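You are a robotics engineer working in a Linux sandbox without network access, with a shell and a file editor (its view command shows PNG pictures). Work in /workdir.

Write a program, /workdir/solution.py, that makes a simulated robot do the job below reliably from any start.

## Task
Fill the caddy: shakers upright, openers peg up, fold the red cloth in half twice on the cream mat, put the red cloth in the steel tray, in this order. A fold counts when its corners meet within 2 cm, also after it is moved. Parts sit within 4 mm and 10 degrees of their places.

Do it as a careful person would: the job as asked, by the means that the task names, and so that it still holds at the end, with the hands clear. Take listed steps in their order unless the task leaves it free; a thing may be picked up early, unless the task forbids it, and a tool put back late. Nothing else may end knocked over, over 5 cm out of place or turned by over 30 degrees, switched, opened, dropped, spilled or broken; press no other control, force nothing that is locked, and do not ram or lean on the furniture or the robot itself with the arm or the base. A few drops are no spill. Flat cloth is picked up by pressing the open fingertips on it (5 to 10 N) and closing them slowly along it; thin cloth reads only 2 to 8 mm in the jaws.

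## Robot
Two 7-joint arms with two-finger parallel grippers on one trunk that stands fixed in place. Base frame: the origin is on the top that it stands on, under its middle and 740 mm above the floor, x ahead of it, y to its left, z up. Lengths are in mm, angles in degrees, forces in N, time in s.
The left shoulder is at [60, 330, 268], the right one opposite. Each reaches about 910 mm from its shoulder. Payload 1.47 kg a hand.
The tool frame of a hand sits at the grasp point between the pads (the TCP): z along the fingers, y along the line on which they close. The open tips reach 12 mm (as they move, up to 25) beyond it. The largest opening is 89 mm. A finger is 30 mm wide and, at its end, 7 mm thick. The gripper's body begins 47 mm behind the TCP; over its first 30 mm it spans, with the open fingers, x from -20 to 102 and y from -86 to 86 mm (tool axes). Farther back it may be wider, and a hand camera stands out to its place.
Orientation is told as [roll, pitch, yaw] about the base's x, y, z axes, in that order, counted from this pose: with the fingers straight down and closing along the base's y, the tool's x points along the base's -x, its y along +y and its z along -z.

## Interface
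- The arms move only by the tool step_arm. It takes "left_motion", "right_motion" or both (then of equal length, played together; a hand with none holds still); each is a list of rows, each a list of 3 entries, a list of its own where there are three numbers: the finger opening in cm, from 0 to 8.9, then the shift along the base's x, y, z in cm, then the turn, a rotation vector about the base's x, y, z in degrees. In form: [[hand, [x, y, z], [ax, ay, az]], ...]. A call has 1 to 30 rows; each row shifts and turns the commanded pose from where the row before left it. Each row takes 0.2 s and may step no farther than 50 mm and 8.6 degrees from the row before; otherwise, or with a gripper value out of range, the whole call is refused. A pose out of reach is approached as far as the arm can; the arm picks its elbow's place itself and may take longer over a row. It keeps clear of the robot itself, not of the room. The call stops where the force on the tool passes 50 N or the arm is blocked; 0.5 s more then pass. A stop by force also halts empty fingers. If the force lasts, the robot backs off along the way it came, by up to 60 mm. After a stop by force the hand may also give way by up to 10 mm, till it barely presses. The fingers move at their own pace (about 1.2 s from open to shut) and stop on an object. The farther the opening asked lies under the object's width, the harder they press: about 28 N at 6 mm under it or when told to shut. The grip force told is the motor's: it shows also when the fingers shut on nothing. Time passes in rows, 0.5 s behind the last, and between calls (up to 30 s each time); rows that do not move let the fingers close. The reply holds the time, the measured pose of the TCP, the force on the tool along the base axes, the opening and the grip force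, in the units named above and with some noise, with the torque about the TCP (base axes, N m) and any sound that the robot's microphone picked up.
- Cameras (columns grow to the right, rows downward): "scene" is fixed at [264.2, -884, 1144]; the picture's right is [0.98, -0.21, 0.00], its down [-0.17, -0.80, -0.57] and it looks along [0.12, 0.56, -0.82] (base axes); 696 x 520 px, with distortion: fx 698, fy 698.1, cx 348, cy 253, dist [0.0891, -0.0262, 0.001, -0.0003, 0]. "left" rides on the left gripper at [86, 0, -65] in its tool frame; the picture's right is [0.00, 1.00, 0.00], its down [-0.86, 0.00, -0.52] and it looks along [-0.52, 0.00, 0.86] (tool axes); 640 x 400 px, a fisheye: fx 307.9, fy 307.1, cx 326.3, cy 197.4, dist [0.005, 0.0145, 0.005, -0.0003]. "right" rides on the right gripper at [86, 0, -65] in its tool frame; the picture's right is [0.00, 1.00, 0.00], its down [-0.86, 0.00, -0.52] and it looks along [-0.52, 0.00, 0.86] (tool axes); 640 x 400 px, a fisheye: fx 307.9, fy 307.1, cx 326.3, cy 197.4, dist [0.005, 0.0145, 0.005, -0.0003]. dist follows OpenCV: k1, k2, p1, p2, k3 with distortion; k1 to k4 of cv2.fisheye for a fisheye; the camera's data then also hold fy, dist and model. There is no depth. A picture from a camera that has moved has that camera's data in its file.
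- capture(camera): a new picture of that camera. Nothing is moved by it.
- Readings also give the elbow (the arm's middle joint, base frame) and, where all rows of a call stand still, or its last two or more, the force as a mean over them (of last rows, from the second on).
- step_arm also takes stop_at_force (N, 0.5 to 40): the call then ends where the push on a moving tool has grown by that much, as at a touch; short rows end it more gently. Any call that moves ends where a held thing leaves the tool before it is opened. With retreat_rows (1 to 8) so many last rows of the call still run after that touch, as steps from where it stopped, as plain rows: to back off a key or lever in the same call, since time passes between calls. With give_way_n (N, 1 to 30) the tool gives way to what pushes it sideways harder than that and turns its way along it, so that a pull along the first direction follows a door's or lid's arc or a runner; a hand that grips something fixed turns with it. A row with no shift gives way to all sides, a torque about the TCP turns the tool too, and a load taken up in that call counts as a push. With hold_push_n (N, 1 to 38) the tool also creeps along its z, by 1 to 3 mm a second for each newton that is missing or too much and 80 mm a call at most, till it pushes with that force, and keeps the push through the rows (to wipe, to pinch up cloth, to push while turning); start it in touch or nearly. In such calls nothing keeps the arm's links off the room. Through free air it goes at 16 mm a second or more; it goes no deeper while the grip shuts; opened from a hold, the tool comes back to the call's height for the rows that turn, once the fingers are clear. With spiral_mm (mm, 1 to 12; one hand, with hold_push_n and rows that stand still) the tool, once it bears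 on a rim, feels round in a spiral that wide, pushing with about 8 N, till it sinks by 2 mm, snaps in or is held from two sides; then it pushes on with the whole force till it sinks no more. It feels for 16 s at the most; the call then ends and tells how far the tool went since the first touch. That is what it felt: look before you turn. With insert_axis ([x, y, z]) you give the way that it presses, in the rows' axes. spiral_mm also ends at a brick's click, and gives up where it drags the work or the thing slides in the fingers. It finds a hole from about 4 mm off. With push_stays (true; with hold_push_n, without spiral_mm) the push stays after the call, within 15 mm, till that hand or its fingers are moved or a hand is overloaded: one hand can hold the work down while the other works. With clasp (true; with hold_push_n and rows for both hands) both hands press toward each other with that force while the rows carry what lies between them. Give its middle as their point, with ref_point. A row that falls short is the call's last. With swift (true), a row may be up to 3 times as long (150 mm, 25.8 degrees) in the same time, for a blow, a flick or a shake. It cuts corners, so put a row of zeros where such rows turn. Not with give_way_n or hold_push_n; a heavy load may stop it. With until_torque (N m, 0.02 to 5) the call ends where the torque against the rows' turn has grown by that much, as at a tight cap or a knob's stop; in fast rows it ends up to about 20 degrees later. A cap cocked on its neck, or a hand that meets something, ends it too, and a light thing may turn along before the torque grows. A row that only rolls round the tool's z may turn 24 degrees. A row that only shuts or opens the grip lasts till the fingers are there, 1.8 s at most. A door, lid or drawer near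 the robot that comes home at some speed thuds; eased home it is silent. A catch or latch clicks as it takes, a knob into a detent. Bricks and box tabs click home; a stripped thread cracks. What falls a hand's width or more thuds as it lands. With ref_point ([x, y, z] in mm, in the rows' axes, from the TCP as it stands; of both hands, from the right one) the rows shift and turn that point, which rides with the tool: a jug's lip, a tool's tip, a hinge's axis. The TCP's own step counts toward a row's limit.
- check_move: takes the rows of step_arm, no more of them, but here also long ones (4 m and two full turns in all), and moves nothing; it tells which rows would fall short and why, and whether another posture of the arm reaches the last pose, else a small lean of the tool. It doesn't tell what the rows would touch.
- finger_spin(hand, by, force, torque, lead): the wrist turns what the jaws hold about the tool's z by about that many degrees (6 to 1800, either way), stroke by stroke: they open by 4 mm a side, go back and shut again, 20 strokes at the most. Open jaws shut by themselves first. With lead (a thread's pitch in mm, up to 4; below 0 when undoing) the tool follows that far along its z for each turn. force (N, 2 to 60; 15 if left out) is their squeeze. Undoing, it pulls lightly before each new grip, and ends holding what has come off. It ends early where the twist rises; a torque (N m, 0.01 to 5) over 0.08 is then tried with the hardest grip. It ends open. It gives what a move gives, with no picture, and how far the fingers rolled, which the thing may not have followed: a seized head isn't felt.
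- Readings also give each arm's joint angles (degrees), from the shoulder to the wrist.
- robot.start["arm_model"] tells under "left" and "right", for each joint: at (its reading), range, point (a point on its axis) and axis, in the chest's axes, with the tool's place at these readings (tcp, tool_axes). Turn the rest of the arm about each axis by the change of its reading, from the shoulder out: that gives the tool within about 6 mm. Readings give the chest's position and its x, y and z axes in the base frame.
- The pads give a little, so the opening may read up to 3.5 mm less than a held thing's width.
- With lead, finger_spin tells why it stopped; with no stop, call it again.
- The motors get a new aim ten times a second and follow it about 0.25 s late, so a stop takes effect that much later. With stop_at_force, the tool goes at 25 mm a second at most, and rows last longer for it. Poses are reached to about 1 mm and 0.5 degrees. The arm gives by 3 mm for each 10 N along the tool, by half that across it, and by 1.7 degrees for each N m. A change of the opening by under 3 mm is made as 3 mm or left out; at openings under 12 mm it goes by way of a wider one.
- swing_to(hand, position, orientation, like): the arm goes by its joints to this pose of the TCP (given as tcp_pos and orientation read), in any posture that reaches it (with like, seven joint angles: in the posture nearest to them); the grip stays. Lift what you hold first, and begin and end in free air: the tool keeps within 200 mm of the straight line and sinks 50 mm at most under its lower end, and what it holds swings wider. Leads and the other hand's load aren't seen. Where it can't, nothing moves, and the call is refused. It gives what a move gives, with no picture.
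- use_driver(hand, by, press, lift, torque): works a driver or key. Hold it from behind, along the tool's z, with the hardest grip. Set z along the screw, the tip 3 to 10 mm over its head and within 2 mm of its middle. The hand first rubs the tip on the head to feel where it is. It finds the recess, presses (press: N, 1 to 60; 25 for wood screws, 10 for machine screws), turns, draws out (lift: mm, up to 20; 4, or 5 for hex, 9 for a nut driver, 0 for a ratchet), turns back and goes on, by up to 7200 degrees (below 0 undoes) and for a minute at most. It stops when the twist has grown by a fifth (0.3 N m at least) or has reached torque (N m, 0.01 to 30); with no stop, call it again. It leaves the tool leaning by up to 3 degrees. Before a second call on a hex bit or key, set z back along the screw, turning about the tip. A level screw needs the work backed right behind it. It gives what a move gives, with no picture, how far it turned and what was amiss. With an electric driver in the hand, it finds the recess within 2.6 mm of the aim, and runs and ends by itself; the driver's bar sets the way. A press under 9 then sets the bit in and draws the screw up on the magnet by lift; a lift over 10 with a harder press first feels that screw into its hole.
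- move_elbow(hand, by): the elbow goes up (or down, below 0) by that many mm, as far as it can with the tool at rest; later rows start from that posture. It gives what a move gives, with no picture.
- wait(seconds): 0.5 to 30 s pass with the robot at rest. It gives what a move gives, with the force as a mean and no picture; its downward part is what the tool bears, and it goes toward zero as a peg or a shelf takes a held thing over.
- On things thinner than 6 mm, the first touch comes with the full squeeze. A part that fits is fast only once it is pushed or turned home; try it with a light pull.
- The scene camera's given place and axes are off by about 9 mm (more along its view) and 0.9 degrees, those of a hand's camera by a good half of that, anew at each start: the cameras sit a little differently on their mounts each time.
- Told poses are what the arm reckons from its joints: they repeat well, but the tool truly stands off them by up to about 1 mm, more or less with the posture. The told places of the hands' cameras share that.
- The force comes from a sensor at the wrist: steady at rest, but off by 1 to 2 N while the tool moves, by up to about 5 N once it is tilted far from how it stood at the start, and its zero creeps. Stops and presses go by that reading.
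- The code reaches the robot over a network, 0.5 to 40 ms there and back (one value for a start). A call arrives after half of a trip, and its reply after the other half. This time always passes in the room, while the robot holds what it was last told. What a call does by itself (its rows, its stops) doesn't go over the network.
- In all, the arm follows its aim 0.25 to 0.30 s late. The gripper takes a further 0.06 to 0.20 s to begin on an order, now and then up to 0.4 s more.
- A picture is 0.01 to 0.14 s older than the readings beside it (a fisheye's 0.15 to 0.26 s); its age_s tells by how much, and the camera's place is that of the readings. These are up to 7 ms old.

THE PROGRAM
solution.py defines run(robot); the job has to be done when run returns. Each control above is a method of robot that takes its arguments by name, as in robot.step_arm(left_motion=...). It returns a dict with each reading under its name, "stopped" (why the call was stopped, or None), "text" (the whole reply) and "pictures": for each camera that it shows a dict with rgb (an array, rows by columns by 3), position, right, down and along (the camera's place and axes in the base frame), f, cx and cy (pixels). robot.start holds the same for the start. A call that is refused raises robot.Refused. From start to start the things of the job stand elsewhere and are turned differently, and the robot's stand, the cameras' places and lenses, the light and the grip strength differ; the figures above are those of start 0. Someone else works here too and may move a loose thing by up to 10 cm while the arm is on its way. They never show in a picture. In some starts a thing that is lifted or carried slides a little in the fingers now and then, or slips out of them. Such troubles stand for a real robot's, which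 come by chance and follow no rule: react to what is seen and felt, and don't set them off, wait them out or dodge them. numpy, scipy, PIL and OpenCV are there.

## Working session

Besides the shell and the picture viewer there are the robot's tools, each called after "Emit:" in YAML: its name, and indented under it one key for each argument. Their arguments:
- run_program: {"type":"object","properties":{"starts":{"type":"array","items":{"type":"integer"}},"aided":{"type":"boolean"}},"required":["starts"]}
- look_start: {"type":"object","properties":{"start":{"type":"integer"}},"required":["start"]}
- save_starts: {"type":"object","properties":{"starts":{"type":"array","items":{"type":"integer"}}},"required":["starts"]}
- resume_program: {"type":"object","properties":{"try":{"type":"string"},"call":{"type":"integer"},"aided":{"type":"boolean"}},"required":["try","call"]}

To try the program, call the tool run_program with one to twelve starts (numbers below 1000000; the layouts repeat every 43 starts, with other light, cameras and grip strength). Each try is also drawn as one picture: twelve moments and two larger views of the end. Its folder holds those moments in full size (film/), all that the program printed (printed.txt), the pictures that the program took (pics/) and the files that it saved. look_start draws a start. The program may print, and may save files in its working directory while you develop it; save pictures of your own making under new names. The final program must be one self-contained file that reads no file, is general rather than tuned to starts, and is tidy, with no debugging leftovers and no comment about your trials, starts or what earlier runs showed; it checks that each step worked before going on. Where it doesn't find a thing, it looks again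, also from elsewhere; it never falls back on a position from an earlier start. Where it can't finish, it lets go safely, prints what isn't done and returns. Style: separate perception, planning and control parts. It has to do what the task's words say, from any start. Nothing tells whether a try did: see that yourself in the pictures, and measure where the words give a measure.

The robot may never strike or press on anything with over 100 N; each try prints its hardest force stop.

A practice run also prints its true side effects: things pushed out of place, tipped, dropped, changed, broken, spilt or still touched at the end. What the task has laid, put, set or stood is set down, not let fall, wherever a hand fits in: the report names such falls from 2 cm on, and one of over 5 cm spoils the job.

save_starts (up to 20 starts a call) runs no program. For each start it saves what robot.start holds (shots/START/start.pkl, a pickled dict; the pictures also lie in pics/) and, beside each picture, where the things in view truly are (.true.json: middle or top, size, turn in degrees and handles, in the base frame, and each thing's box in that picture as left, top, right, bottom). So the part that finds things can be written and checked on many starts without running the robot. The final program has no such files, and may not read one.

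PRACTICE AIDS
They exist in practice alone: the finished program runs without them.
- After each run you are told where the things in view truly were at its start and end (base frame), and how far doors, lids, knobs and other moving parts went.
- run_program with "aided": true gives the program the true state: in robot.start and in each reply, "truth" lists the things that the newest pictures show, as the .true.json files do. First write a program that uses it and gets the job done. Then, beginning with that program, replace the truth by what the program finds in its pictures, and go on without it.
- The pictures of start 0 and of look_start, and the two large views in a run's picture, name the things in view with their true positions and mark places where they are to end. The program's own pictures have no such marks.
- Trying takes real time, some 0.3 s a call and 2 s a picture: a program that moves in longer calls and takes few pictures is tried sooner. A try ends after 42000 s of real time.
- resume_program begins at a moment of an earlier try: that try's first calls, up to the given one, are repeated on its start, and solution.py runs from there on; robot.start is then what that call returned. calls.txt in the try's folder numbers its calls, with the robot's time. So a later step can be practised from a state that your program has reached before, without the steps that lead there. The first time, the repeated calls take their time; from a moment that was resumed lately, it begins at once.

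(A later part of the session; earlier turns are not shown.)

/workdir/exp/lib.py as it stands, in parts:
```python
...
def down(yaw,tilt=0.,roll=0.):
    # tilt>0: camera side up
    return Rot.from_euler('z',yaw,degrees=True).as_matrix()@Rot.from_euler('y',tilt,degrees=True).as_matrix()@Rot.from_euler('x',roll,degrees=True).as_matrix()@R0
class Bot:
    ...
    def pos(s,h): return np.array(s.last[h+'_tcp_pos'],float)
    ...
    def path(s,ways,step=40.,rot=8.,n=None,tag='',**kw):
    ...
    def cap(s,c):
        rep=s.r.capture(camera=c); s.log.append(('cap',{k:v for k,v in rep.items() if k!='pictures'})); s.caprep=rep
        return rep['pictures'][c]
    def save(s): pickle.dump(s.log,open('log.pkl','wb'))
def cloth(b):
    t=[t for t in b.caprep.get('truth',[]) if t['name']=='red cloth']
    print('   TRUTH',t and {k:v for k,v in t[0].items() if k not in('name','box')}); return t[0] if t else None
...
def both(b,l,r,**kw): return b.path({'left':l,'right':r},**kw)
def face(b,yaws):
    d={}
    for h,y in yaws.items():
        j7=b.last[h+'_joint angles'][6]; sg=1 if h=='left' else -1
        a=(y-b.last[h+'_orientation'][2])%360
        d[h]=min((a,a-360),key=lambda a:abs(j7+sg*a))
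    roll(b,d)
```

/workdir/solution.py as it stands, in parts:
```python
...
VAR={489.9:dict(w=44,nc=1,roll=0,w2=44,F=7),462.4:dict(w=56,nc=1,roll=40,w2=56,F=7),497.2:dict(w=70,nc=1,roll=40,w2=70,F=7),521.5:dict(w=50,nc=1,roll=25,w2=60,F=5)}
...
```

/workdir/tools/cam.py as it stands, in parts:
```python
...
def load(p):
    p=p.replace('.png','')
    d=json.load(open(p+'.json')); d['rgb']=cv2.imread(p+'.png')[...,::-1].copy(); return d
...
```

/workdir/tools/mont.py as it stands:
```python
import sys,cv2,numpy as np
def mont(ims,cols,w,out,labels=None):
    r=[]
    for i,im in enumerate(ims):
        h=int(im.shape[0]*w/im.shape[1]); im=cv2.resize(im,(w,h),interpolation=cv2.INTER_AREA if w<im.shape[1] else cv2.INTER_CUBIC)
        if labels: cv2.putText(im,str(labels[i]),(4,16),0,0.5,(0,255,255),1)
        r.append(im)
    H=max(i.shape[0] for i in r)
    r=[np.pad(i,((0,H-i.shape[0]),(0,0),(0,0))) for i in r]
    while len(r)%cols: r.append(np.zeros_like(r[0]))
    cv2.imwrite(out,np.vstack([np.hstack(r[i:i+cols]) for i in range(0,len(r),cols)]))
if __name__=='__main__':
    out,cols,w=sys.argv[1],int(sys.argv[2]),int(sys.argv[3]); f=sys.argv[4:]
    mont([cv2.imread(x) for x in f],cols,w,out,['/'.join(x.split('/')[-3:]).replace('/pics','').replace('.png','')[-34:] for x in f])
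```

View /workdir/view/a.png

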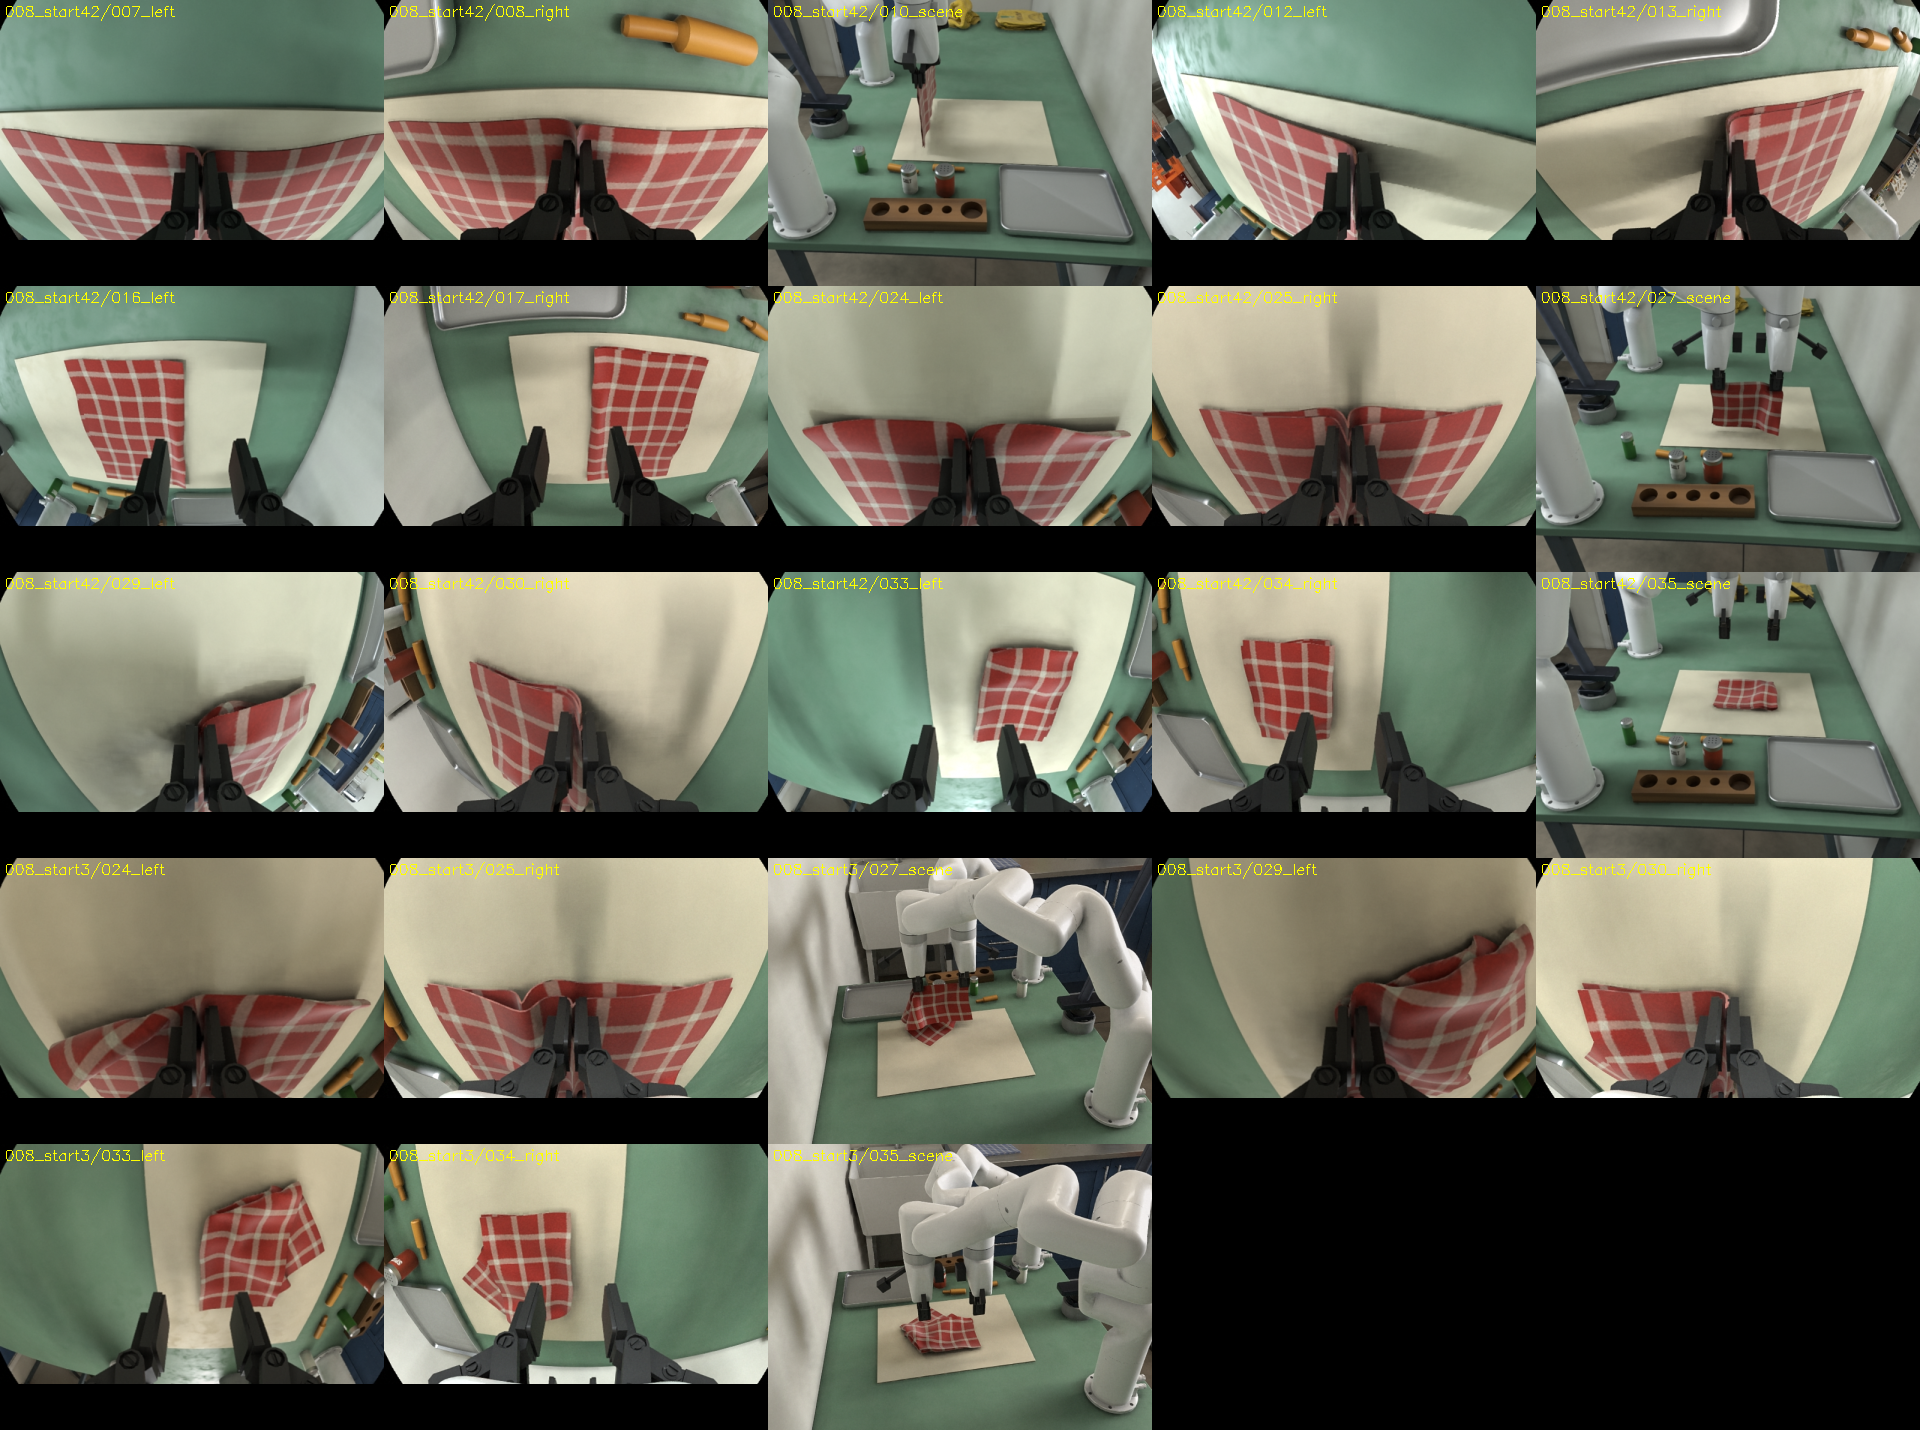

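```bash
cd /workdir; cat > tools/mkvar.py <<'E'
import pickle,sys
def keys(starts):
    return {s:tuple(pickle.load(open(f'/workdir/shots/{s}/start.pkl','rb'))['left_tcp_pos']) for s in starts}
E
cat > exp/e4.py <<'E'
UP=np.array([0,0,1.])
def pinch(b,P,RR,w,F,z0=70):
    b.path({h:[([*P[h][:2],z0],RR[h],w),([*P[h][:2],35],RR[h],w)] for h in P},step=49)
    b.path({h:[(None,None,None),(None,None,13)] for h in P},n=[4,1],hold_push_n=F,tag='gather')
    b.path({h:[(None,None,0),(None,None,0)] for h in P},n=[1,1],tag='shut')
def liftlay(b,RR,h,d,end,rl,look=False):
    P={k:b.pos(k) for k in RR}; d=np.array([*d,0.]); ax=np.cross(UP,d)
    def pose(k,s,z,a):
        Q=Rot.from_rotvec(ax*a,degrees=True).as_matrix()@RR[k]
        tip=np.array([*P[k][:2],0])+d*s+UP*z
        return (tip-Q[:,2]*25,Q,0)
    s0=end-h-35
    if look:
        b.path({k:[pose(k,0,45,0)] for k in RR},n=[3],tag='lift0'); b.cap('right'); cloth(b)
        b.path({k:[pose(k,s0,h+15,0)] for k in RR},n=[7],tag='lift')
    else: b.path({k:[pose(k,0,40,0),pose(k,s0,h+15,0)] for k in RR},n=[2,7],tag='lift')
    if b.last['stopped']: b.cap('scene'); raise SystemExit
    if look: b.cap('right'); cloth(b)
    b.path({k:[pose(k,s0+35,h-15,0),pose(k,end-20,22,rl),pose(k,end,14,rl)] for k in RR},n=[3,8,2],tag='lay')
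    b.path({k:[(None,None,25),(b.pos(k)+d*25+UP*20,None,25),(b.pos(k)+d*25+UP*130,RR[k],40)] for k in RR},n=[1,2,4],tag='release')
    for k in RR: b.cap(k)
    return cloth(b)
def run(robot):
    b=Bot(robot); v=VAR[tuple(robot.start['left_tcp_pos'])]; print(v)
    T={t['name']:t for t in robot.start['truth']}
    nl,nr,fr,fl=np.array(T['red cloth']['own_corners']); cy=(nl+nr+fr+fl)[1]/4
    face(b,{'left':270,'right':90})
    both(b,[([400,200,200],None,48)],[([400,-150,200],None,48)],step=49)
    RR={'left':down(270),'right':down(90)}
    pinch(b,{'left':(nl+fl)/2+[0,-24,0],'right':(nr+fr)/2+[0,22,0]},RR,48,7)
    t=liftlay(b,RR,191,(1,0),100,15)
    k=np.array(t['corners']); o=np.array(t['own_corners']); my=o[:,1].mean(); x0=max(o[:2,0].mean(),o[2:,0].mean()); x1=np.sort(k[:,0])[2:].mean()
    both(b,[([x1-18,my+100,150],None,v['w2'])],[([x0+15,my-100,150],None,v['w2'])],step=49)
    face(b,{'left':180,'right':0})
    RR={'left':down(180),'right':down(0)}
    P={'left':[x1-18,my],'right':[x0+15,my]}
    pinch(b,P,RR,v['w2'],v['F'])
    b.cap('right'); cloth(b)
    if not 4<b.last['right_width']<11:
        b.path({'right':[(b.pos('right')+UP*6,None,0),(None,None,v['w2'])]},n=[1,1],tag='reopen')
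        b.cap('right'); cloth(b)
        pinch(b,{'right':P['right']},RR,v['w2'],v['F'],40)
        b.cap('right'); cloth(b)
    t=liftlay(b,RR,141,(0,-1),70,10,True)
    k=np.array(t['corners']); y0=np.sort(k[:,1])[:2].mean(); xm=k[:,0].mean()
    both(b,[([400,250,200],None,40)],[([xm,y0,150],None,60)],step=49)
    RR={'right':down(0)}
    pinch(b,{'right':[xm,y0+22]},RR,60,8,80)
    b.cap('right'); cloth(b)
    tx,ty=T['tray']['top'][:2]; p=b.pos('right')
    if v['mode']=='drag':
        z=25+v['z']; way=[]
        p0=p[:2]; p3=np.array([tx,ty-70]); p1=p0+[60,-30]; p2=p3+[0,200]
        for u in np.linspace(0,1,17)[1:]:
            q=(1-u)**3*p0+3*u*(1-u)**2*p1+3*u*u*(1-u)*p2+u**3*p3
            way.append(([*q,min(z,35+u*8*30) if u<.99 else 45],down(40*np.sin(np.pi*u)),0))
        b.path({'right':way[:9]},n=[1]*9,tag='drag'); b.cap('scene'); b.cap('right'); cloth(b)
        b.path({'right':way[9:]},n=[1]*7,tag='drag'); b.cap('right'); cloth(b)
    else:
        b.path({'right':[(p+UP*40,None,0),([p[0],p[1],200],None,0),([tx,ty+100,200],None,0),(None,None,0)]},n=[2,5,10,2],tag='carry'); b.cap('scene'); b.cap('right'); cloth(b)
        b.path({'right':[([tx,ty+75,170],None,0),([tx,ty-50,48],None,0),([tx,ty-70,42],None,0)]},n=[2,8,2],tag='lay'); b.cap('right'); cloth(b)
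    p=b.pos('right')
    b.path({'right':[(None,None,25),(p+[0,-12,25],None,25),(p+[0,40,170],None,60)]},n=[1,2,4],tag='release')
    b.cap('right'); b.cap('scene'); cloth(b)
    b.save()
E
python3 - <<'E'
import sys; sys.path.insert(0,'/workdir/tools')
from mkvar import keys
S=[0,1,3,8,11,15,16,30,31,32,33,42]; K=keys(S); V={}
for i,s in enumerate(S):
    w2,F=[(50,10),(60,10),(60,16),(80,10)][i%4]; mode,z=[('drag',35),('drag',70),('lift',0)][i//4]
    V[K[s]]=dict(s=s,w2=w2,F=F,mode=mode,z=z)
open('/workdir/solution.py','w').write(open('/workdir/exp/lib.py').read()+f'VAR={V}\n'+open('/workdir/exp/e4.py').read()+"\n_run=run\ndef run(robot):\n    import sys\n    f=open('out.txt','w',buffering=1); sys.stdout=f\n    try: _run(robot)\n    except BaseException as e:\n        import traceback; traceback.print_exc(file=f)\n")
E
```

```text
(no output)
```

Emit:
run_program:
  starts: [0,1,3,8,11,15,16,30,31,32,33,42]
  aided: true

```text
start 0: the program ran to its end; ended at 79 s after 43 calls; force stops 0; side effects: none; picture: runs/009_start0/film.png
truly, at the start (base frame, mm): stall caddy middle [351.0, -336.0, 16.0], turned 4.0 degrees; salt shaker middle [154.0, -274.0, 37.0], turned -149.0 degrees; peg opener middle [370.0, -247.0, 9.0], turned -87.0 degrees; mint shaker middle [161.0, -161.0, 37.0], turned 70.0 degrees; peg opener middle [403.0, -177.0, 9.0], turned -82.0 degrees; spice shaker middle [289.0, -251.0, 37.0], turned -92.0 degrees; red cloth middle [421.0, 21.0, 5.0], its own corners [[228.0, 172.0, 5.0], [223.0, -110.0, 6.0], [605.0, -123.0, 5.0], [611.0, 159.0, 5.0]], 100% lying open; cream mat top [429.0, 30.0, 4.0], turned -90.0 degrees; tray top [640.0, -266.0, 4.0], turned -3.0 degrees; steel tray middle [640.0, -266.0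, 10.0], turned -3.0 degrees
truly, at the end (base frame, mm): stall caddy middle [351.0, -336.0, 16.0], turned 4.0 degrees; salt shaker middle [154.0, -274.0, 37.0], turned -149.0 degrees; peg opener middle [370.0, -247.0, 9.0], turned -87.0 degrees; mint shaker middle [161.0, -161.0, 37.0], turned 70.0 degrees; peg opener middle [403.0, -177.0, 9.0], turned -82.0 degrees; spice shaker middle [289.0, -251.0, 37.0], turned -92.0 degrees; red cloth middle [647.0, -303.0, 12.0], its own corners [[547.0, -247.0, 6.0], [553.0, -244.0, 5.0], [563.0, -239.0, 6.0], [563.0, -230.0, 8.0]], 25% lying open; cream mat top [429.0, 30.0, 4.0], turned -90.0 degrees; tray top [640.0, -266.0, 4.0], turned -3.0 degrees; steel tray middle [640.0, -266.0, 10.0], turned -3.0 degrees

start 1: the program ran to its end; ended at 65 s after 37 calls; force stops 0; side effects: none; picture: runs/009_start1/film.png
truly, at the start (base frame, mm): stall caddy middle [322.0, -334.0, 16.0], turned -3.0 degrees; salt shaker middle [288.0, -253.0, 37.0], turned -118.0 degrees; peg opener middle [238.0, -163.0, 9.0], turned -92.0 degrees; mint shaker middle [418.0, -244.0, 37.0], turned 16.0 degrees; peg opener middle [349.0, -166.0, 9.0], turned -93.0 degrees; spice shaker middle [129.0, -212.0, 37.0], turned -145.0 degrees; red cloth middle [430.0, 30.0, 5.0], its own corners [[235.0, 179.0, 5.0], [233.0, -104.0, 6.0], [616.0, -113.0, 5.0], [619.0, 170.0, 5.0]], 100% lying open; cream mat top [429.0, 30.0, 4.0], turned -90.0 degrees; tray top [629.0, -257.0, 4.0], turned 0.0 degrees; steel tray middle [629.0, -257.0, 10.0], turned 0.0 degrees
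truly, at the end (base frame, mm): stall caddy middle [322.0, -334.0, 16.0], turned -3.0 degrees; salt shaker middle [288.0, -253.0, 37.0], turned -118.0 degrees; peg opener middle [238.0, -163.0, 9.0], turned -92.0 degrees; mint shaker middle [418.0, -244.0, 37.0], turned 16.0 degrees; peg opener middle [349.0, -166.0, 9.0], turned -93.0 degrees; spice shaker middle [129.0, -212.0, 37.0], turned -145.0 degrees; red cloth middle [628.0, -298.0, 14.0], its own corners [[524.0, -250.0, 9.0], [538.0, -240.0, 5.0], [530.0, -241.0, 7.0], [535.0, -254.0, 8.0]], 23% lying open; cream mat top [429.0, 30.0, 4.0], turned -90.0 degrees; tray top [629.0, -257.0, 4.0], turned 0.0 degrees; steel tray middle [629.0, -257.0, 10.0], turned 0.0 degrees

start 3: the program ran to its end; ended at 65 s after 37 calls; force stops 0; side effects: none; picture: runs/009_start3/film.png
truly, at the start (base frame, mm): stall caddy middle [332.0, -344.0, 16.0], turned 3.0 degrees; salt shaker middle [126.0, -203.0, 37.0], turned -54.0 degrees; peg opener middle [261.0, -190.0, 9.0], turned -82.0 degrees; mint shaker middle [296.0, -244.0, 37.0], turned -131.0 degrees; peg opener middle [383.0, -172.0, 9.0], turned -97.0 degrees; spice shaker middle [426.0, -235.0, 37.0], turned -107.0 degrees; red cloth middle [430.0, 30.0, 5.0], its own corners [[235.0, 179.0, 5.0], [233.0, -104.0, 6.0], [616.0, -113.0, 5.0], [619.0, 170.0, 5.0]], 100% lying open; cream mat top [429.0, 30.0, 4.0], turned -90.0 degrees; tray top [629.0, -257.0, 4.0], turned 0.0 degrees; steel tray middle [629.0, -257.0, 10.0], turned 0.0 degrees
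truly, at the end (base frame, mm): stall caddy middle [332.0, -344.0, 16.0], turned 3.0 degrees; salt shaker middle [126.0, -203.0, 37.0], turned -54.0 degrees; peg opener middle [261.0, -190.0, 9.0], turned -82.0 degrees; mint shaker middle [296.0, -244.0, 37.0], turned -131.0 degrees; peg opener middle [383.0, -172.0, 9.0], turned -97.0 degrees; spice shaker middle [426.0, -235.0, 37.0], turned -107.0 degrees; red cloth middle [628.0, -300.0, 14.0], its own corners [[533.0, -230.0, 5.0], [541.0, -248.0, 5.0], [542.0, -226.0, 5.0], [552.0, -224.0, 6.0]], 25% lying open; cream mat top [429.0, 30.0, 4.0], turned -90.0 degrees; tray top [629.0, -257.0, 4.0], turned 0.0 degrees; steel tray middle [629.0, -257.0, 10.0], turned 0.0 degrees

start 8: the program ran to its end; ended at 70 s after 43 calls; force stops 0; side effects: none; picture: runs/009_start8/film.png
truly, at the start (base frame, mm): stall caddy middle [325.0, -348.0, 16.0], turned 0.0 degrees; salt shaker middle [176.0, -164.0, 37.0], turned -62.0 degrees; peg opener middle [325.0, -231.0, 9.0], turned -115.0 degrees; mint shaker middle [242.0, -257.0, 37.0], turned -93.0 degrees; peg opener middle [389.0, -169.0, 9.0], turned -86.0 degrees; spice shaker middle [445.0, -232.0, 37.0], turned 64.0 degrees; red cloth middle [430.0, 30.0, 5.0], its own corners [[235.0, 179.0, 5.0], [233.0, -104.0, 6.0], [616.0, -113.0, 5.0], [619.0, 170.0, 5.0]], 100% lying open; cream mat top [429.0, 30.0, 4.0], turned -90.0 degrees; tray top [644.0, -270.0, 4.0], turned -3.0 degrees; steel tray middle [644.0, -270.0, 10.0], turned -3.0 degrees
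truly, at the end (base frame, mm): stall caddy middle [325.0, -348.0, 16.0], turned 0.0 degrees; salt shaker middle [176.0, -164.0, 37.0], turned -62.0 degrees; peg opener middle [325.0, -231.0, 9.0], turned -115.0 degrees; mint shaker middle [242.0, -257.0, 37.0], turned -93.0 degrees; peg opener middle [389.0, -169.0, 9.0], turned -86.0 degrees; spice shaker middle [445.0, -232.0, 37.0], turned 64.0 degrees; red cloth middle [643.0, -309.0, 11.0], its own corners [[539.0, -267.0, 5.0], [546.0, -250.0, 6.0], [565.0, -217.0, 5.0], [562.0, -246.0, 10.0]], 28% lying open; cream mat top [429.0, 30.0, 4.0], turned -90.0 degrees; tray top [645.0, -277.0, 4.0], turned -1.0 degrees; steel tray middle [645.0, -277.0, 10.0], turned -1.0 degrees

start 11: the program ran to its end; ended at 59 s after 33 calls; force stops 0; side effects: sk cloth is still touched; picture: runs/009_start11/film.png
truly, at the start (base frame, mm): stall caddy middle [346.0, -347.0, 16.0], turned -1.0 degrees; salt shaker middle [112.0, -132.0, 37.0], turned 43.0 degrees; peg opener middle [216.0, -171.0, 9.0], turned -84.0 degrees; mint shaker middle [353.0, -216.0, 37.0], turned -93.0 degrees; peg opener middle [436.0, -174.0, 9.0], turned -84.0 degrees; spice shaker middle [263.0, -236.0, 37.0], turned -41.0 degrees; red cloth middle [420.0, 36.0, 5.0], its own corners [[220.0, 178.0, 5.0], [228.0, -104.0, 6.0], [611.0, -100.0, 5.0], [603.0, 182.0, 5.0]], 100% lying open; cream mat top [429.0, 30.0, 4.0], turned -90.0 degrees; tray top [632.0, -269.0, 4.0], turned -1.0 degrees; steel tray middle [632.0, -269.0, 10.0], turned -1.0 degrees
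truly, at the end (base frame, mm): stall caddy middle [346.0, -347.0, 16.0], turned -1.0 degrees; salt shaker middle [112.0, -132.0, 37.0], turned 43.0 degrees; mint shaker middle [353.0, -216.0, 37.0], turned -93.0 degrees; peg opener middle [436.0, -174.0, 9.0], turned -84.0 degrees; spice shaker middle [263.0, -236.0, 37.0], turned -41.0 degrees; red cloth middle [547.0, -63.0, 26.0], its own corners [[461.0, -144.0, 7.0], [421.0, -101.0, 5.0], [616.0, 8.0, 5.0], [483.0, 67.0, 6.0]], 35% lying open; cream mat top [429.0, 30.0, 4.0], turned -90.0 degrees; tray top [632.0, -269.0, 4.0], turned -1.0 degrees; steel tray middle [632.0, -269.0, 10.0], turned -1.0 degrees

start 15: the program ran to its end; ended at 78 s after 39 calls; force stops 0; side effects: sk cloth is still touched; picture: runs/009_start15/film.png
truly, at the start (base frame, mm): stall caddy middle [318.0, -345.0, 16.0], turned -2.0 degrees; salt shaker middle [153.0, -249.0, 37.0], turned 119.0 degrees; peg opener middle [291.0, -239.0, 9.0], turned -66.0 degrees; mint shaker middle [165.0, -134.0, 37.0], turned -78.0 degrees; peg opener middle [376.0, -167.0, 9.0], turned -87.0 degrees; spice shaker middle [403.0, -232.0, 37.0], turned -115.0 degrees; red cloth middle [423.0, 33.0, 5.0], its own corners [[221.0, 172.0, 5.0], [233.0, -110.0, 6.0], [616.0, -100.0, 5.0], [604.0, 182.0, 5.0]], 100% lying open; cream mat top [429.0, 30.0, 4.0], turned -90.0 degrees; tray top [637.0, -264.0, 4.0], turned -1.0 degrees; steel tray middle [637.0, -264.0, 10.0], turned -1.0 degrees
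truly, at the end (base frame, mm): stall caddy middle [318.0, -345.0, 16.0], turned -2.0 degrees; salt shaker middle [153.0, -249.0, 37.0], turned 119.0 degrees; peg opener middle [291.0, -239.0, 9.0], turned -66.0 degrees; mint shaker middle [165.0, -134.0, 37.0], turned -78.0 degrees; peg opener middle [376.0, -167.0, 9.0], turned -87.0 degrees; spice shaker middle [403.0, -232.0, 37.0], turned -115.0 degrees; red cloth middle [564.0, -122.0, 40.0], its own corners [[460.0, -166.0, 17.0], [459.0, -136.0, 5.0], [472.0, -130.0, 7.0], [463.0, -141.0, 10.0]], 18% lying open; cream mat top [429.0, 30.0, 4.0], turned -90.0 degrees; tray top [637.0, -264.0, 4.0], turned -1.0 degrees; steel tray middle [637.0, -264.0, 10.0], turned -1.0 degrees

start 16: the program ran to its end; ended at 65 s after 33 calls; force stops 0; side effects: sk cloth is still touched; picture: runs/009_start16/film.png
truly, at the start (base frame, mm): stall caddy middle [334.0, -333.0, 16.0], turned 5.0 degrees; salt shaker middle [247.0, -253.0, 37.0], turned 14.0 degrees; peg opener middle [212.0, -174.0, 9.0], turned -118.0 degrees; mint shaker middle [82.0, -167.0, 37.0], turned -36.0 degrees; peg opener middle [406.0, -193.0, 9.0], turned -89.0 degrees; spice shaker middle [326.0, -237.0, 37.0], turned -90.0 degrees; red cloth middle [446.0, 32.0, 5.0], its own corners [[251.0, 180.0, 5.0], [250.0, -103.0, 6.0], [633.0, -110.0, 5.0], [634.0, 173.0, 5.0]], 100% lying open; cream mat top [429.0, 30.0, 4.0], turned -90.0 degrees; tray top [633.0, -263.0, 4.0], turned 1.0 degrees; steel tray middle [633.0, -263.0, 10.0], turned 1.0 degrees
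truly, at the end (base frame, mm): stall caddy middle [334.0, -333.0, 16.0], turned 5.0 degrees; salt shaker middle [247.0, -253.0, 37.0], turned 14.0 degrees; peg opener middle [212.0, -174.0, 9.0], turned -118.0 degrees; mint shaker middle [82.0, -167.0, 37.0], turned -36.0 degrees; peg opener middle [406.0, -193.0, 9.0], turned -89.0 degrees; spice shaker middle [326.0, -237.0, 37.0], turned -90.0 degrees; red cloth middle [575.0, -121.0, 36.0], its own corners [[465.0, -138.0, 9.0], [479.0, -157.0, 16.0], [472.0, -124.0, 5.0], [476.0, -119.0, 7.0]], 20% lying open; cream mat top [429.0, 30.0, 4.0], turned -90.0 degrees; tray top [633.0, -263.0, 4.0], turned 1.0 degrees; steel tray middle [633.0, -263.0, 10.0], turned 1.0 degrees

start 30: the program ran to its end; ended at 68 s after 39 calls; force stops 0; side effects: sk cloth is still touched; picture: runs/009_start30/film.png
truly, at the start (base frame, mm): stall caddy middle [347.0, -318.0, 16.0], turned 1.0 degrees; salt shaker middle [154.0, -177.0, 37.0], turned 41.0 degrees; peg opener middle [273.0, -243.0, 9.0], turned -86.0 degrees; mint shaker middle [180.0, -328.0, 37.0], turned -4.0 degrees; peg opener middle [345.0, -197.0, 9.0], turned -91.0 degrees; spice shaker middle [444.0, -235.0, 37.0], turned -106.0 degrees; red cloth middle [417.0, 32.0, 5.0], its own corners [[223.0, 182.0, 5.0], [219.0, -100.0, 6.0], [602.0, -112.0, 5.0], [606.0, 171.0, 5.0]], 100% lying open; cream mat top [429.0, 30.0, 4.0], turned -90.0 degrees; tray top [629.0, -267.0, 4.0], turned -1.0 degrees; steel tray middle [629.0, -267.0, 10.0], turned -1.0 degrees
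truly, at the end (base frame, mm): stall caddy middle [347.0, -318.0, 16.0], turned 1.0 degrees; salt shaker middle [154.0, -177.0, 37.0], turned 41.0 degrees; peg opener middle [273.0, -243.0, 9.0], turned -86.0 degrees; mint shaker middle [180.0, -328.0, 37.0], turned -4.0 degrees; peg opener middle [345.0, -197.0, 9.0], turned -91.0 degrees; spice shaker middle [444.0, -235.0, 37.0], turned -106.0 degrees; red cloth middle [557.0, -129.0, 46.0], its own corners [[462.0, -179.0, 27.0], [476.0, -188.0, 6.0], [454.0, -156.0, 4.0], [471.0, -168.0, 19.0]], 19% lying open; cream mat top [429.0, 30.0, 4.0], turned -90.0 degrees; tray top [629.0, -267.0, 4.0], turned -1.0 degrees; steel tray middle [629.0, -267.0, 10.0], turned -1.0 degrees

start 31: the program ran to its end; ended at 80 s after 43 calls; force stops 0; side effects: none; picture: runs/009_start31/film.png
truly, at the start (base frame, mm): stall caddy middle [339.0, -325.0, 16.0], turned 0.0 degrees; salt shaker middle [258.0, -244.0, 37.0], turned -84.0 degrees; peg opener middle [343.0, -259.0, 9.0], turned -91.0 degrees; mint shaker middle [158.0, -207.0, 37.0], turned -11.0 degrees; peg opener middle [386.0, -171.0, 9.0], turned -84.0 degrees; spice shaker middle [436.0, -231.0, 37.0], turned -78.0 degrees; red cloth middle [414.0, 28.0, 5.0], its own corners [[219.0, 176.0, 5.0], [218.0, -107.0, 6.0], [601.0, -114.0, 5.0], [602.0, 169.0, 5.0]], 100% lying open; cream mat top [429.0, 30.0, 4.0], turned -90.0 degrees; tray top [629.0, -266.0, 4.0], turned -3.0 degrees; steel tray middle [629.0, -266.0, 10.0], turned -3.0 degrees
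truly, at the end (base frame, mm): stall caddy middle [339.0, -325.0, 16.0], turned 0.0 degrees; salt shaker middle [258.0, -244.0, 37.0], turned -84.0 degrees; peg opener middle [343.0, -259.0, 9.0], turned -91.0 degrees; peg opener middle [386.0, -171.0, 9.0], turned -84.0 degrees; spice shaker middle [436.0, -231.0, 37.0], turned -78.0 degrees; red cloth middle [627.0, -248.0, 19.0], its own corners [[574.0, -222.0, 5.0], [559.0, -281.0, 5.0], [630.0, -103.0, 5.0], [645.0, -85.0, 7.0]], 30% lying open; cream mat top [429.0, 30.0, 4.0], turned -90.0 degrees; tray top [629.0, -266.0, 4.0], turned -3.0 degrees; steel tray middle [629.0, -266.0, 10.0], turned -3.0 degrees

start 32: the program ran to its end; ended at 67 s after 37 calls; force stops 0; side effects: none; picture: runs/009_start32/film.png
truly, at the start (base frame, mm): stall caddy middle [339.0, -337.0, 16.0], turned -2.0 degrees; salt shaker middle [76.0, -196.0, 37.0], turned 177.0 degrees; peg opener middle [242.0, -204.0, 9.0], turned -100.0 degrees; mint shaker middle [328.0, -227.0, 37.0], turned 170.0 degrees; peg opener middle [426.0, -171.0, 9.0], turned -81.0 degrees; spice shaker middle [422.0, -253.0, 37.0], turned -102.0 degrees; red cloth middle [431.0, 23.0, 5.0], its own corners [[235.0, 169.0, 5.0], [236.0, -113.0, 6.0], [619.0, -117.0, 5.0], [618.0, 165.0, 5.0]], 100% lying open; cream mat top [429.0, 30.0, 4.0], turned -90.0 degrees; tray top [641.0, -258.0, 4.0], turned 3.0 degrees; steel tray middle [641.0, -258.0, 10.0], turned 3.0 degrees
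truly, at the end (base frame, mm): stall caddy middle [339.0, -337.0, 16.0], turned -2.0 degrees; salt shaker middle [76.0, -196.0, 37.0], turned 177.0 degrees; peg opener middle [242.0, -204.0, 9.0], turned -100.0 degrees; mint shaker middle [328.0, -227.0, 37.0], turned 170.0 degrees; peg opener middle [426.0, -171.0, 9.0], turned -81.0 degrees; spice shaker middle [422.0, -253.0, 37.0], turned -102.0 degrees; red cloth middle [640.0, -303.0, 13.0], its own corners [[540.0, -233.0, 5.0], [553.0, -253.0, 5.0], [567.0, -235.0, 5.0], [558.0, -232.0, 6.0]], 24% lying open; cream mat top [429.0, 30.0, 4.0], turned -90.0 degrees; tray top [641.0, -258.0, 4.0], turned 3.0 degrees; steel tray middle [641.0, -258.0, 10.0], turned 3.0 degrees

start 33: the program ran to its end; ended at 67 s after 37 calls; force stops 0; side effects: none; picture: runs/009_start33/film.png
truly, at the start (base frame, mm): stall caddy middle [290.0, -341.0, 16.0], turned 3.0 degrees; salt shaker middle [191.0, -239.0, 37.0], turned -166.0 degrees; peg opener middle [236.0, -174.0, 9.0], turned -107.0 degrees; mint shaker middle [323.0, -223.0, 37.0], turned -116.0 degrees; peg opener middle [367.0, -170.0, 9.0], turned -95.0 degrees; spice shaker middle [412.0, -252.0, 37.0], turned 20.0 degrees; red cloth middle [430.0, 30.0, 5.0], its own corners [[235.0, 179.0, 5.0], [233.0, -104.0, 6.0], [616.0, -113.0, 5.0], [619.0, 170.0, 5.0]], 100% lying open; cream mat top [429.0, 30.0, 4.0], turned -90.0 degrees; tray top [630.0, -265.0, 4.0], turned 4.0 degrees; steel tray middle [630.0, -265.0, 10.0], turned 4.0 degrees
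truly, at the end (base frame, mm): stall caddy middle [290.0, -341.0, 16.0], turned 3.0 degrees; mint shaker middle [323.0, -223.0, 37.0], turned -116.0 degrees; peg opener middle [367.0, -170.0, 9.0], turned -95.0 degrees; spice shaker middle [412.0, -252.0, 37.0], turned 20.0 degrees; red cloth middle [630.0, -311.0, 15.0], its own corners [[551.0, -240.0, 12.0], [547.0, -282.0, 5.0], [553.0, -269.0, 5.0], [552.0, -236.0, 10.0]], 23% lying open; cream mat top [429.0, 30.0, 4.0], turned -90.0 degrees; tray top [630.0, -265.0, 4.0], turned 4.0 degrees; steel tray middle [630.0, -265.0, 10.0], turned 4.0 degrees

start 42: the program ran to its end; ended at 76 s after 43 calls; force stops 0; side effects: none; picture: runs/009_start42/film.png
truly, at the start (base frame, mm): stall caddy middle [329.0, -327.0, 16.0], turned 2.0 degrees; salt shaker middle [277.0, -239.0, 37.0], turned -7.0 degrees; peg opener middle [249.0, -176.0, 9.0], turned -102.0 degrees; mint shaker middle [143.0, -175.0, 37.0], turned 109.0 degrees; peg opener middle [364.0, -167.0, 9.0], turned -91.0 degrees; spice shaker middle [362.0, -240.0, 37.0], turned -90.0 degrees; red cloth middle [430.0, 30.0, 5.0], its own corners [[235.0, 179.0, 5.0], [233.0, -104.0, 6.0], [616.0, -113.0, 5.0], [619.0, 170.0, 5.0]], 100% lying open; cream mat top [429.0, 30.0, 4.0], turned -90.0 degrees; tray top [626.0, -259.0, 4.0], turned -1.0 degrees; steel tray middle [626.0, -259.0, 10.0], turned -1.0 degrees
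truly, at the end (base frame, mm): stall caddy middle [329.0, -327.0, 16.0], turned 2.0 degrees; salt shaker middle [277.0, -239.0, 37.0], turned -7.0 degrees; peg opener middle [249.0, -176.0, 9.0], turned -102.0 degrees; mint shaker middle [143.0, -175.0, 37.0], turned 109.0 degrees; peg opener middle [364.0, -167.0, 9.0], turned -91.0 degrees; spice shaker middle [362.0, -240.0, 37.0], turned -90.0 degrees; red cloth middle [633.0, -300.0, 12.0], its own corners [[529.0, -241.0, 5.0], [544.0, -239.0, 5.0], [557.0, -223.0, 5.0], [550.0, -225.0, 10.0]], 26% lying open; cream mat top [429.0, 30.0, 4.0], turned -90.0 degrees; tray top [626.0, -259.0, 4.0], turned -1.0 degrees; steel tray middle [626.0, -259.0, 10.0], turned -1.0 degrees
```

```bash
cd /workdir; ls -l --time-style=+%T runs/009_start*/out.txt | awk '{print $6}' | sort | tr '\n' ' '; echo; cat > tools/clog.py <<'E'
import sys,re,ast,numpy as np,itertools
for f in sys.argv[1:]:
    o=[];tag=''
    for l in open(f):
        if l.startswith('{'): print(l.strip())
        m=re.match(r'\[(.*?)\] (\w+) .*stopped=(.*?) [lr] p',l)
        if m:
            tag=m[2]; w='/'.join(re.findall(r' w([\d.]+)',l)); g='/'.join(x.split('.')[0] for x in re.findall(r' g([\d.]+)',l))
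            if tag in('shut','lift0','lift','carry'): o.append(f'{tag}[{w} g{g}]')
            if tag=='gather': o.append(f'@{float(m[1]):.0f}')
            if m[3]!='None': o.append('STOP '+m[3][:90])
        if 'TRUTH' in l and '{' in l:
            c=np.array(ast.literal_eval(l.split('TRUTH')[1].strip())['own_corners']); d=lambda i,j:(c[i]-c[j])[:2].astype(int).tolist()
            mx=max(np.linalg.norm(a-b) for a,b in itertools.combinations(c,2))
            if tag=='release': o.append(f'REL {d(0,3)}{d(1,2)}'+(f'{d(0,1)}{d(3,2)} max{mx:.0f}' if mx<200 else '')+'\n  ')
            elif tag in('shut','reopen','lift0'): o.append(f'T{c[0,1]-c[1,1]:.0f} B{c[3,1]-c[2,1]:.0f}' if mx>150 else f'max{mx:.0f}')
            else: o.append(f'{tag}:max{mx:.0f}')
        if 'Error' in l or 'Refused' in l: o.append(l.strip())
    print('  ',' '.join(o))
E
python3 tools/clog.py $(for s in 0 1 3 8 11 15 16 30 31 32 33 42; do echo runs/009_start$s/out.txt; done)
```

```text
10:31:10 10:32:20 10:32:49 10:32:54 10:33:06 10:33:06 10:33:42 10:34:10 10:35:30 10:35:39 10:35:42 10:36:17 
{'s': 0, 'w2': 50, 'F': 10, 'mode': 'drag', 'z': 35}
   @10 shut[2.9/2.9 g13/6] lift[2.9/2.9 g13/7] REL [-9, 5][-2, 5]
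   @35 shut[6.1/3.2 g14/28] T236 B243 T273 B277 @46 shut[4.0 g6] T238 B244 lift0[4.8/3.6 g28/5] T222 B227 lift[4.8/3.6 g27/5] lift:max27 REL [-11, -5][-13, -23][0, 30][-2, 12] max37
   @70 shut[3.6 g27] max37 drag:max25 drag:max25 REL [-16, -17][-10, -5][-6, -3][0, 9] max23
  
{'s': 1, 'w2': 60, 'F': 10, 'mode': 'drag', 'z': 35}
   @10 shut[2.7/2.3 g6/25] lift[2.7/2.3 g6/25] REL [-8, 4][-2, 4]
   @36 shut[8.8/10.1 g25/25] T229 B240 lift0[3.6/5.2 g26/25] T202 B214 lift[3.6/5.2 g26/26] lift:max23 REL [-11, 1][-1, -15][-1, 17][9, 1] max19
   @55 shut[6.7 g18] max20 drag:max13 drag:max15 REL [-11, 4][8, 1][-14, -10][5, -13] max18
  
{'s': 3, 'w2': 60, 'F': 16, 'mode': 'drag', 'z': 35}
   @9 shut[2.8/2.8 g7/5] lift[2.8/2.8 g7/5] REL [-7, 5][-3, 4]
   @32 shut[9.2/8.8 g25/27] T239 B239 lift0[3.6/4.8 g27/28] T226 B228 lift[3.6/4.8 g27/28] lift:max14 REL [-13, -1][-5, -27][-6, 29][2, 3] max31
   @51 shut[7.2 g12] max30 drag:max29 drag:max26 REL [-19, -6][-1, -22][-8, 18][10, 2] max26
  
{'s': 8, 'w2': 80, 'F': 10, 'mode': 'drag', 'z': 35}
   @10 shut[3.6/3.2 g3/3] lift[2.3/3.2 g27/2] REL [-8, 5][-4, 4]
   @35 shut[11.6/12.0 g28/27] T216 B218 T245 B251 @43 shut[4.0 g27] T156 B178 lift0[3.6/4.0 g27/27] T134 B157 lift[3.6/4.0 g27/28] lift:max38 REL [-14, -2][-15, -39][7, 29][6, -8] max42
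   @61 shut[7.2 g18] max42 drag:max44 drag:max55 REL [-23, -21][-19, -33][-7, -17][-3, -29] max56
  
{'s': 11, 'w2': 50, 'F': 10, 'mode': 'drag', 'z': 70}
   @9 shut[3.0/3.3 g5/3] lift[3.0/3.0 g5/3] REL [-10, 1][-2, 1]
   @33 shut[2.2/4.4 g7/2] T242 B265 lift0[2.2/2.2 g6/22] T230 B263 lift[2.2/2.2 g6/22] lift:max242 REL [-137, -78][-216, 51]
   @55 shut[13.3 g16] T3 B123 drag:max223 raise Refused(got["refused"]) Refused: row 7 steps farther than a row can; nothing moved
{'s': 15, 'w2': 60, 'F': 10, 'mode': 'drag', 'z': 70}
   @11 shut[2.7/2.7 g12/12] lift[2.7/2.7 g11/11] REL [-9, 2][-2, 1]
   @35 shut[4.7/3.9 g17/7] T228 B233 T272 B273 @47 shut[5.9 g7] T202 B211 lift0[4.3/4.3 g17/28] T180 B189 lift[4.3/4.3 g18/27] lift:max37 REL [-15, -7][-17, -24][-13, 13][-15, -4] max32
   @70 shut[6.2 g8] max31 drag:max39 raise Refused(got["refused"]) Refused: row 7 steps farther than a row can; nothing moved
{'s': 16, 'w2': 60, 'F': 16, 'mode': 'drag', 'z': 70}
   @11 shut[3.2/2.3 g3/26] lift[2.9/2.3 g3/26] REL [-5, 4][-3, 4]
   @36 shut[6.4/10.7 g11/26] T230 B239 lift0[4.3/5.2 g25/25] T208 B226 lift[4.3/5.2 g25/26] lift:max26 REL [-10, -2][-16, -28][8, 29][2, 3] max36
   @60 shut[6.4 g17] max38 drag:max39 raise Refused(got["refused"]) Refused: row 7 steps farther than a row can; nothing moved
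{'s': 30, 'w2': 80, 'F': 10, 'mode': 'drag', 'z': 70}
   @10 shut[2.9/3.2 g5/4] lift[2.9/2.9 g5/3] REL [-8, 4][-3, 3]
   @36 shut[10.4/14.0 g21/24] T216 B218 T244 B246 @45 shut[4.3 g23] T156 B176 lift0[4.0/4.3 g24/24] T131 B153 lift[4.0/4.3 g23/23] lift:max55 REL [-10, 1][-15, -48][9, 35][4, -14] max50
   @63 shut[7.2 g14] max44 drag:max39 raise Refused(got["refused"]) Refused: row 7 steps farther than a row can; nothing moved
{'s': 31, 'w2': 50, 'F': 10, 'mode': 'lift', 'z': 0}
   @10 shut[2.9/3.2 g6/4] lift[2.9/2.9 g5/4] REL [-6, 5][-2, 4]
   @38 shut[8.0/3.2 g26/28] T237 B242 T273 B277 @46 shut[3.5 g7] T238 B243 lift0[2.6/3.5 g10/7] T223 B228 lift[2.6/3.5 g10/7] lift:max41 REL [-9, -8][-11, -15][-3, 34][-5, 27] max42
   @68 shut[12.5 g22] max45 carry[12.5 g21] carry:max141 lay:max214 REL [-71, -137][-71, -178]
  
{'s': 32, 'w2': 60, 'F': 10, 'mode': 'lift', 'z': 0}
   @10 shut[2.8/2.3 g4/27] lift[2.8/2.3 g4/28] REL [-9, 4][-3, 3]
   @34 shut[9.2/4.8 g25/27] T223 B236 lift0[3.2/4.8 g27/27] T205 B219 lift[3.2/4.8 g28/28] lift:max35 REL [-18, 3][-23, -21][-7, 30][-12, 6] max31
   @55 shut[11.5 g27] max31 carry[10.3 g27] carry:max24 lay:max27 REL [-18, -1][-14, -18][-13, 20][-9, 3] max27
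  
{'s': 33, 'w2': 60, 'F': 16, 'mode': 'lift', 'z': 0}
   @11 shut[4.0/2.4 g3/27] lift[2.4/2.4 g28/27] REL [-6, 7][-6, 6]
   @37 shut[12.8/10.0 g27/26] T238 B241 lift0[4.0/4.8 g28/28] T209 B212 lift[4.0/4.8 g28/28] lift:max30 REL [-8, 0][-8, -16][4, 20][4, 4] max23
   @56 shut[10.8 g27] max24 carry[6.4 g21] carry:max20 lay:max46 REL [-1, -4][-6, -13][4, 42][-1, 33] max47
  
{'s': 42, 'w2': 80, 'F': 10, 'mode': 'lift', 'z': 0}
   @11 shut[2.5/2.8 g28/7] lift[2.5/2.8 g28/7] REL [-10, 4][-2, 3]
   @37 shut[3.1/3.9 g28/28] T202 B208 T241 B242 @46 shut[4.5 g22] T160 B175 lift0[3.1/3.9 g28/28] T141 B157 lift[3.1/3.9 g27/28] lift:max39 REL [-15, -1][-13, -4][-11, 25][-9, 22] max32
   @65 shut[8.1 g26] max28 carry[6.4 g23] carry:max34 lay:max33 REL [-21, -16][-13, -16][-15, -2][-7, -2] max33
  
```

```bash
cd /workdir; for s in 1 3 16 32 33; do echo == $s; grep -E 'TRUTH' runs/009_start$s/out.txt | sed -n 1,5p | sed -E "s/.*'own_corners'//; s/\.0,/,/g; s/\.0\]/]/g; s/, 'lies.*//" | tr '\n' ' '; echo; done; ls runs/009_start3/pics/*.png | xargs -n1 basename | tr '\n' ' '; python3 - <<'E'
import cv2,glob,sys
sys.path.insert(0,'tools')
from mont import mont
ims=[];L=[]
for s in (1,3,16,32):
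    f=sorted(glob.glob(f'runs/009_start{s}/pics/*_right.png'))
    for x in f[2:6]+[f[-1]]:
        ims.append(cv2.imread(x)[90:400,130:520]); L.append(f'{s} '+x[-13:-10])
mont(ims,5,390,'view/a.png',L)
E
```

```text
== 1
: [[355, 181, 6], [351, -102, 7], [353, -106, 5], [363, 177, 5]] : [[365, 166, 6], [349, -63, 8], [353, -78, 5], [373, 162, 5]] : [[358, 150, 5], [348, -52, 8], [353, -65, 5], [369, 149, 5]] : [[363, 140, 33], [360, 127, 42], [362, 129, 30], [374, 140, 29]] : [[365, 94, 7], [366, 77, 5], [367, 92, 5], [376, 93, 6]] 
== 3
: [[356, 180, 7], [351, -103, 8], [354, -107, 5], [363, 175, 5]] : [[366, 164, 7], [352, -75, 8], [355, -80, 5], [374, 159, 5]] : [[359, 151, 6], [359, -75, 8], [362, -78, 5], [370, 150, 5]] : [[363, 143, 34], [370, 132, 34], [368, 135, 30], [376, 143, 29]] : [[365, 91, 5], [371, 62, 5], [376, 89, 5], [378, 92, 5]] 
== 16
: [[372, 180, 7], [369, -102, 8], [372, -106, 5], [377, 176, 5]] : [[385, 165, 7], [371, -65, 8], [374, -79, 5], [391, 160, 5]] : [[377, 152, 6], [368, -56, 8], [375, -74, 5], [387, 152, 5]] : [[381, 153, 32], [380, 137, 45], [389, 140, 26], [393, 150, 26]] : [[381, 94, 8], [373, 65, 5], [389, 93, 5], [391, 96, 6]] 
== 32
: [[353, 169, 7], [355, -114, 8], [358, -117, 5], [362, 165, 5]] : [[361, 149, 6], [346, -74, 7], [353, -88, 5], [372, 148, 5]] : [[358, 138, 7], [346, -67, 7], [358, -82, 5], [368, 137, 5]] : [[360, 129, 36], [358, 106, 53], [380, 126, 34], [371, 130, 31]] : [[371, 80, 5], [378, 50, 5], [401, 71, 5], [389, 77, 5]] 
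== 33
: [[357, 179, 7], [354, -104, 8], [360, -110, 5], [363, 172, 5]] : [[370, 165, 7], [354, -73, 7], [361, -82, 5], [377, 159, 5]] : [[361, 149, 7], [350, -60, 8], [355, -64, 5], [371, 148, 5]] : [[364, 153, 36], [359, 127, 44], [367, 144, 36], [374, 151, 33]] : [[367, 91, 8], [363, 71, 5], [371, 87, 5], [375, 91, 7]] 
000_left.png 000_right.png 000_scene.png 012_left.png 013_right.png 021_right.png 023_right.png 026_right.png 030_left.png 031_right.png 038_right.png 040_scene.png 041_right.png 043_right.png 046_right.png 047_scene.png 
```

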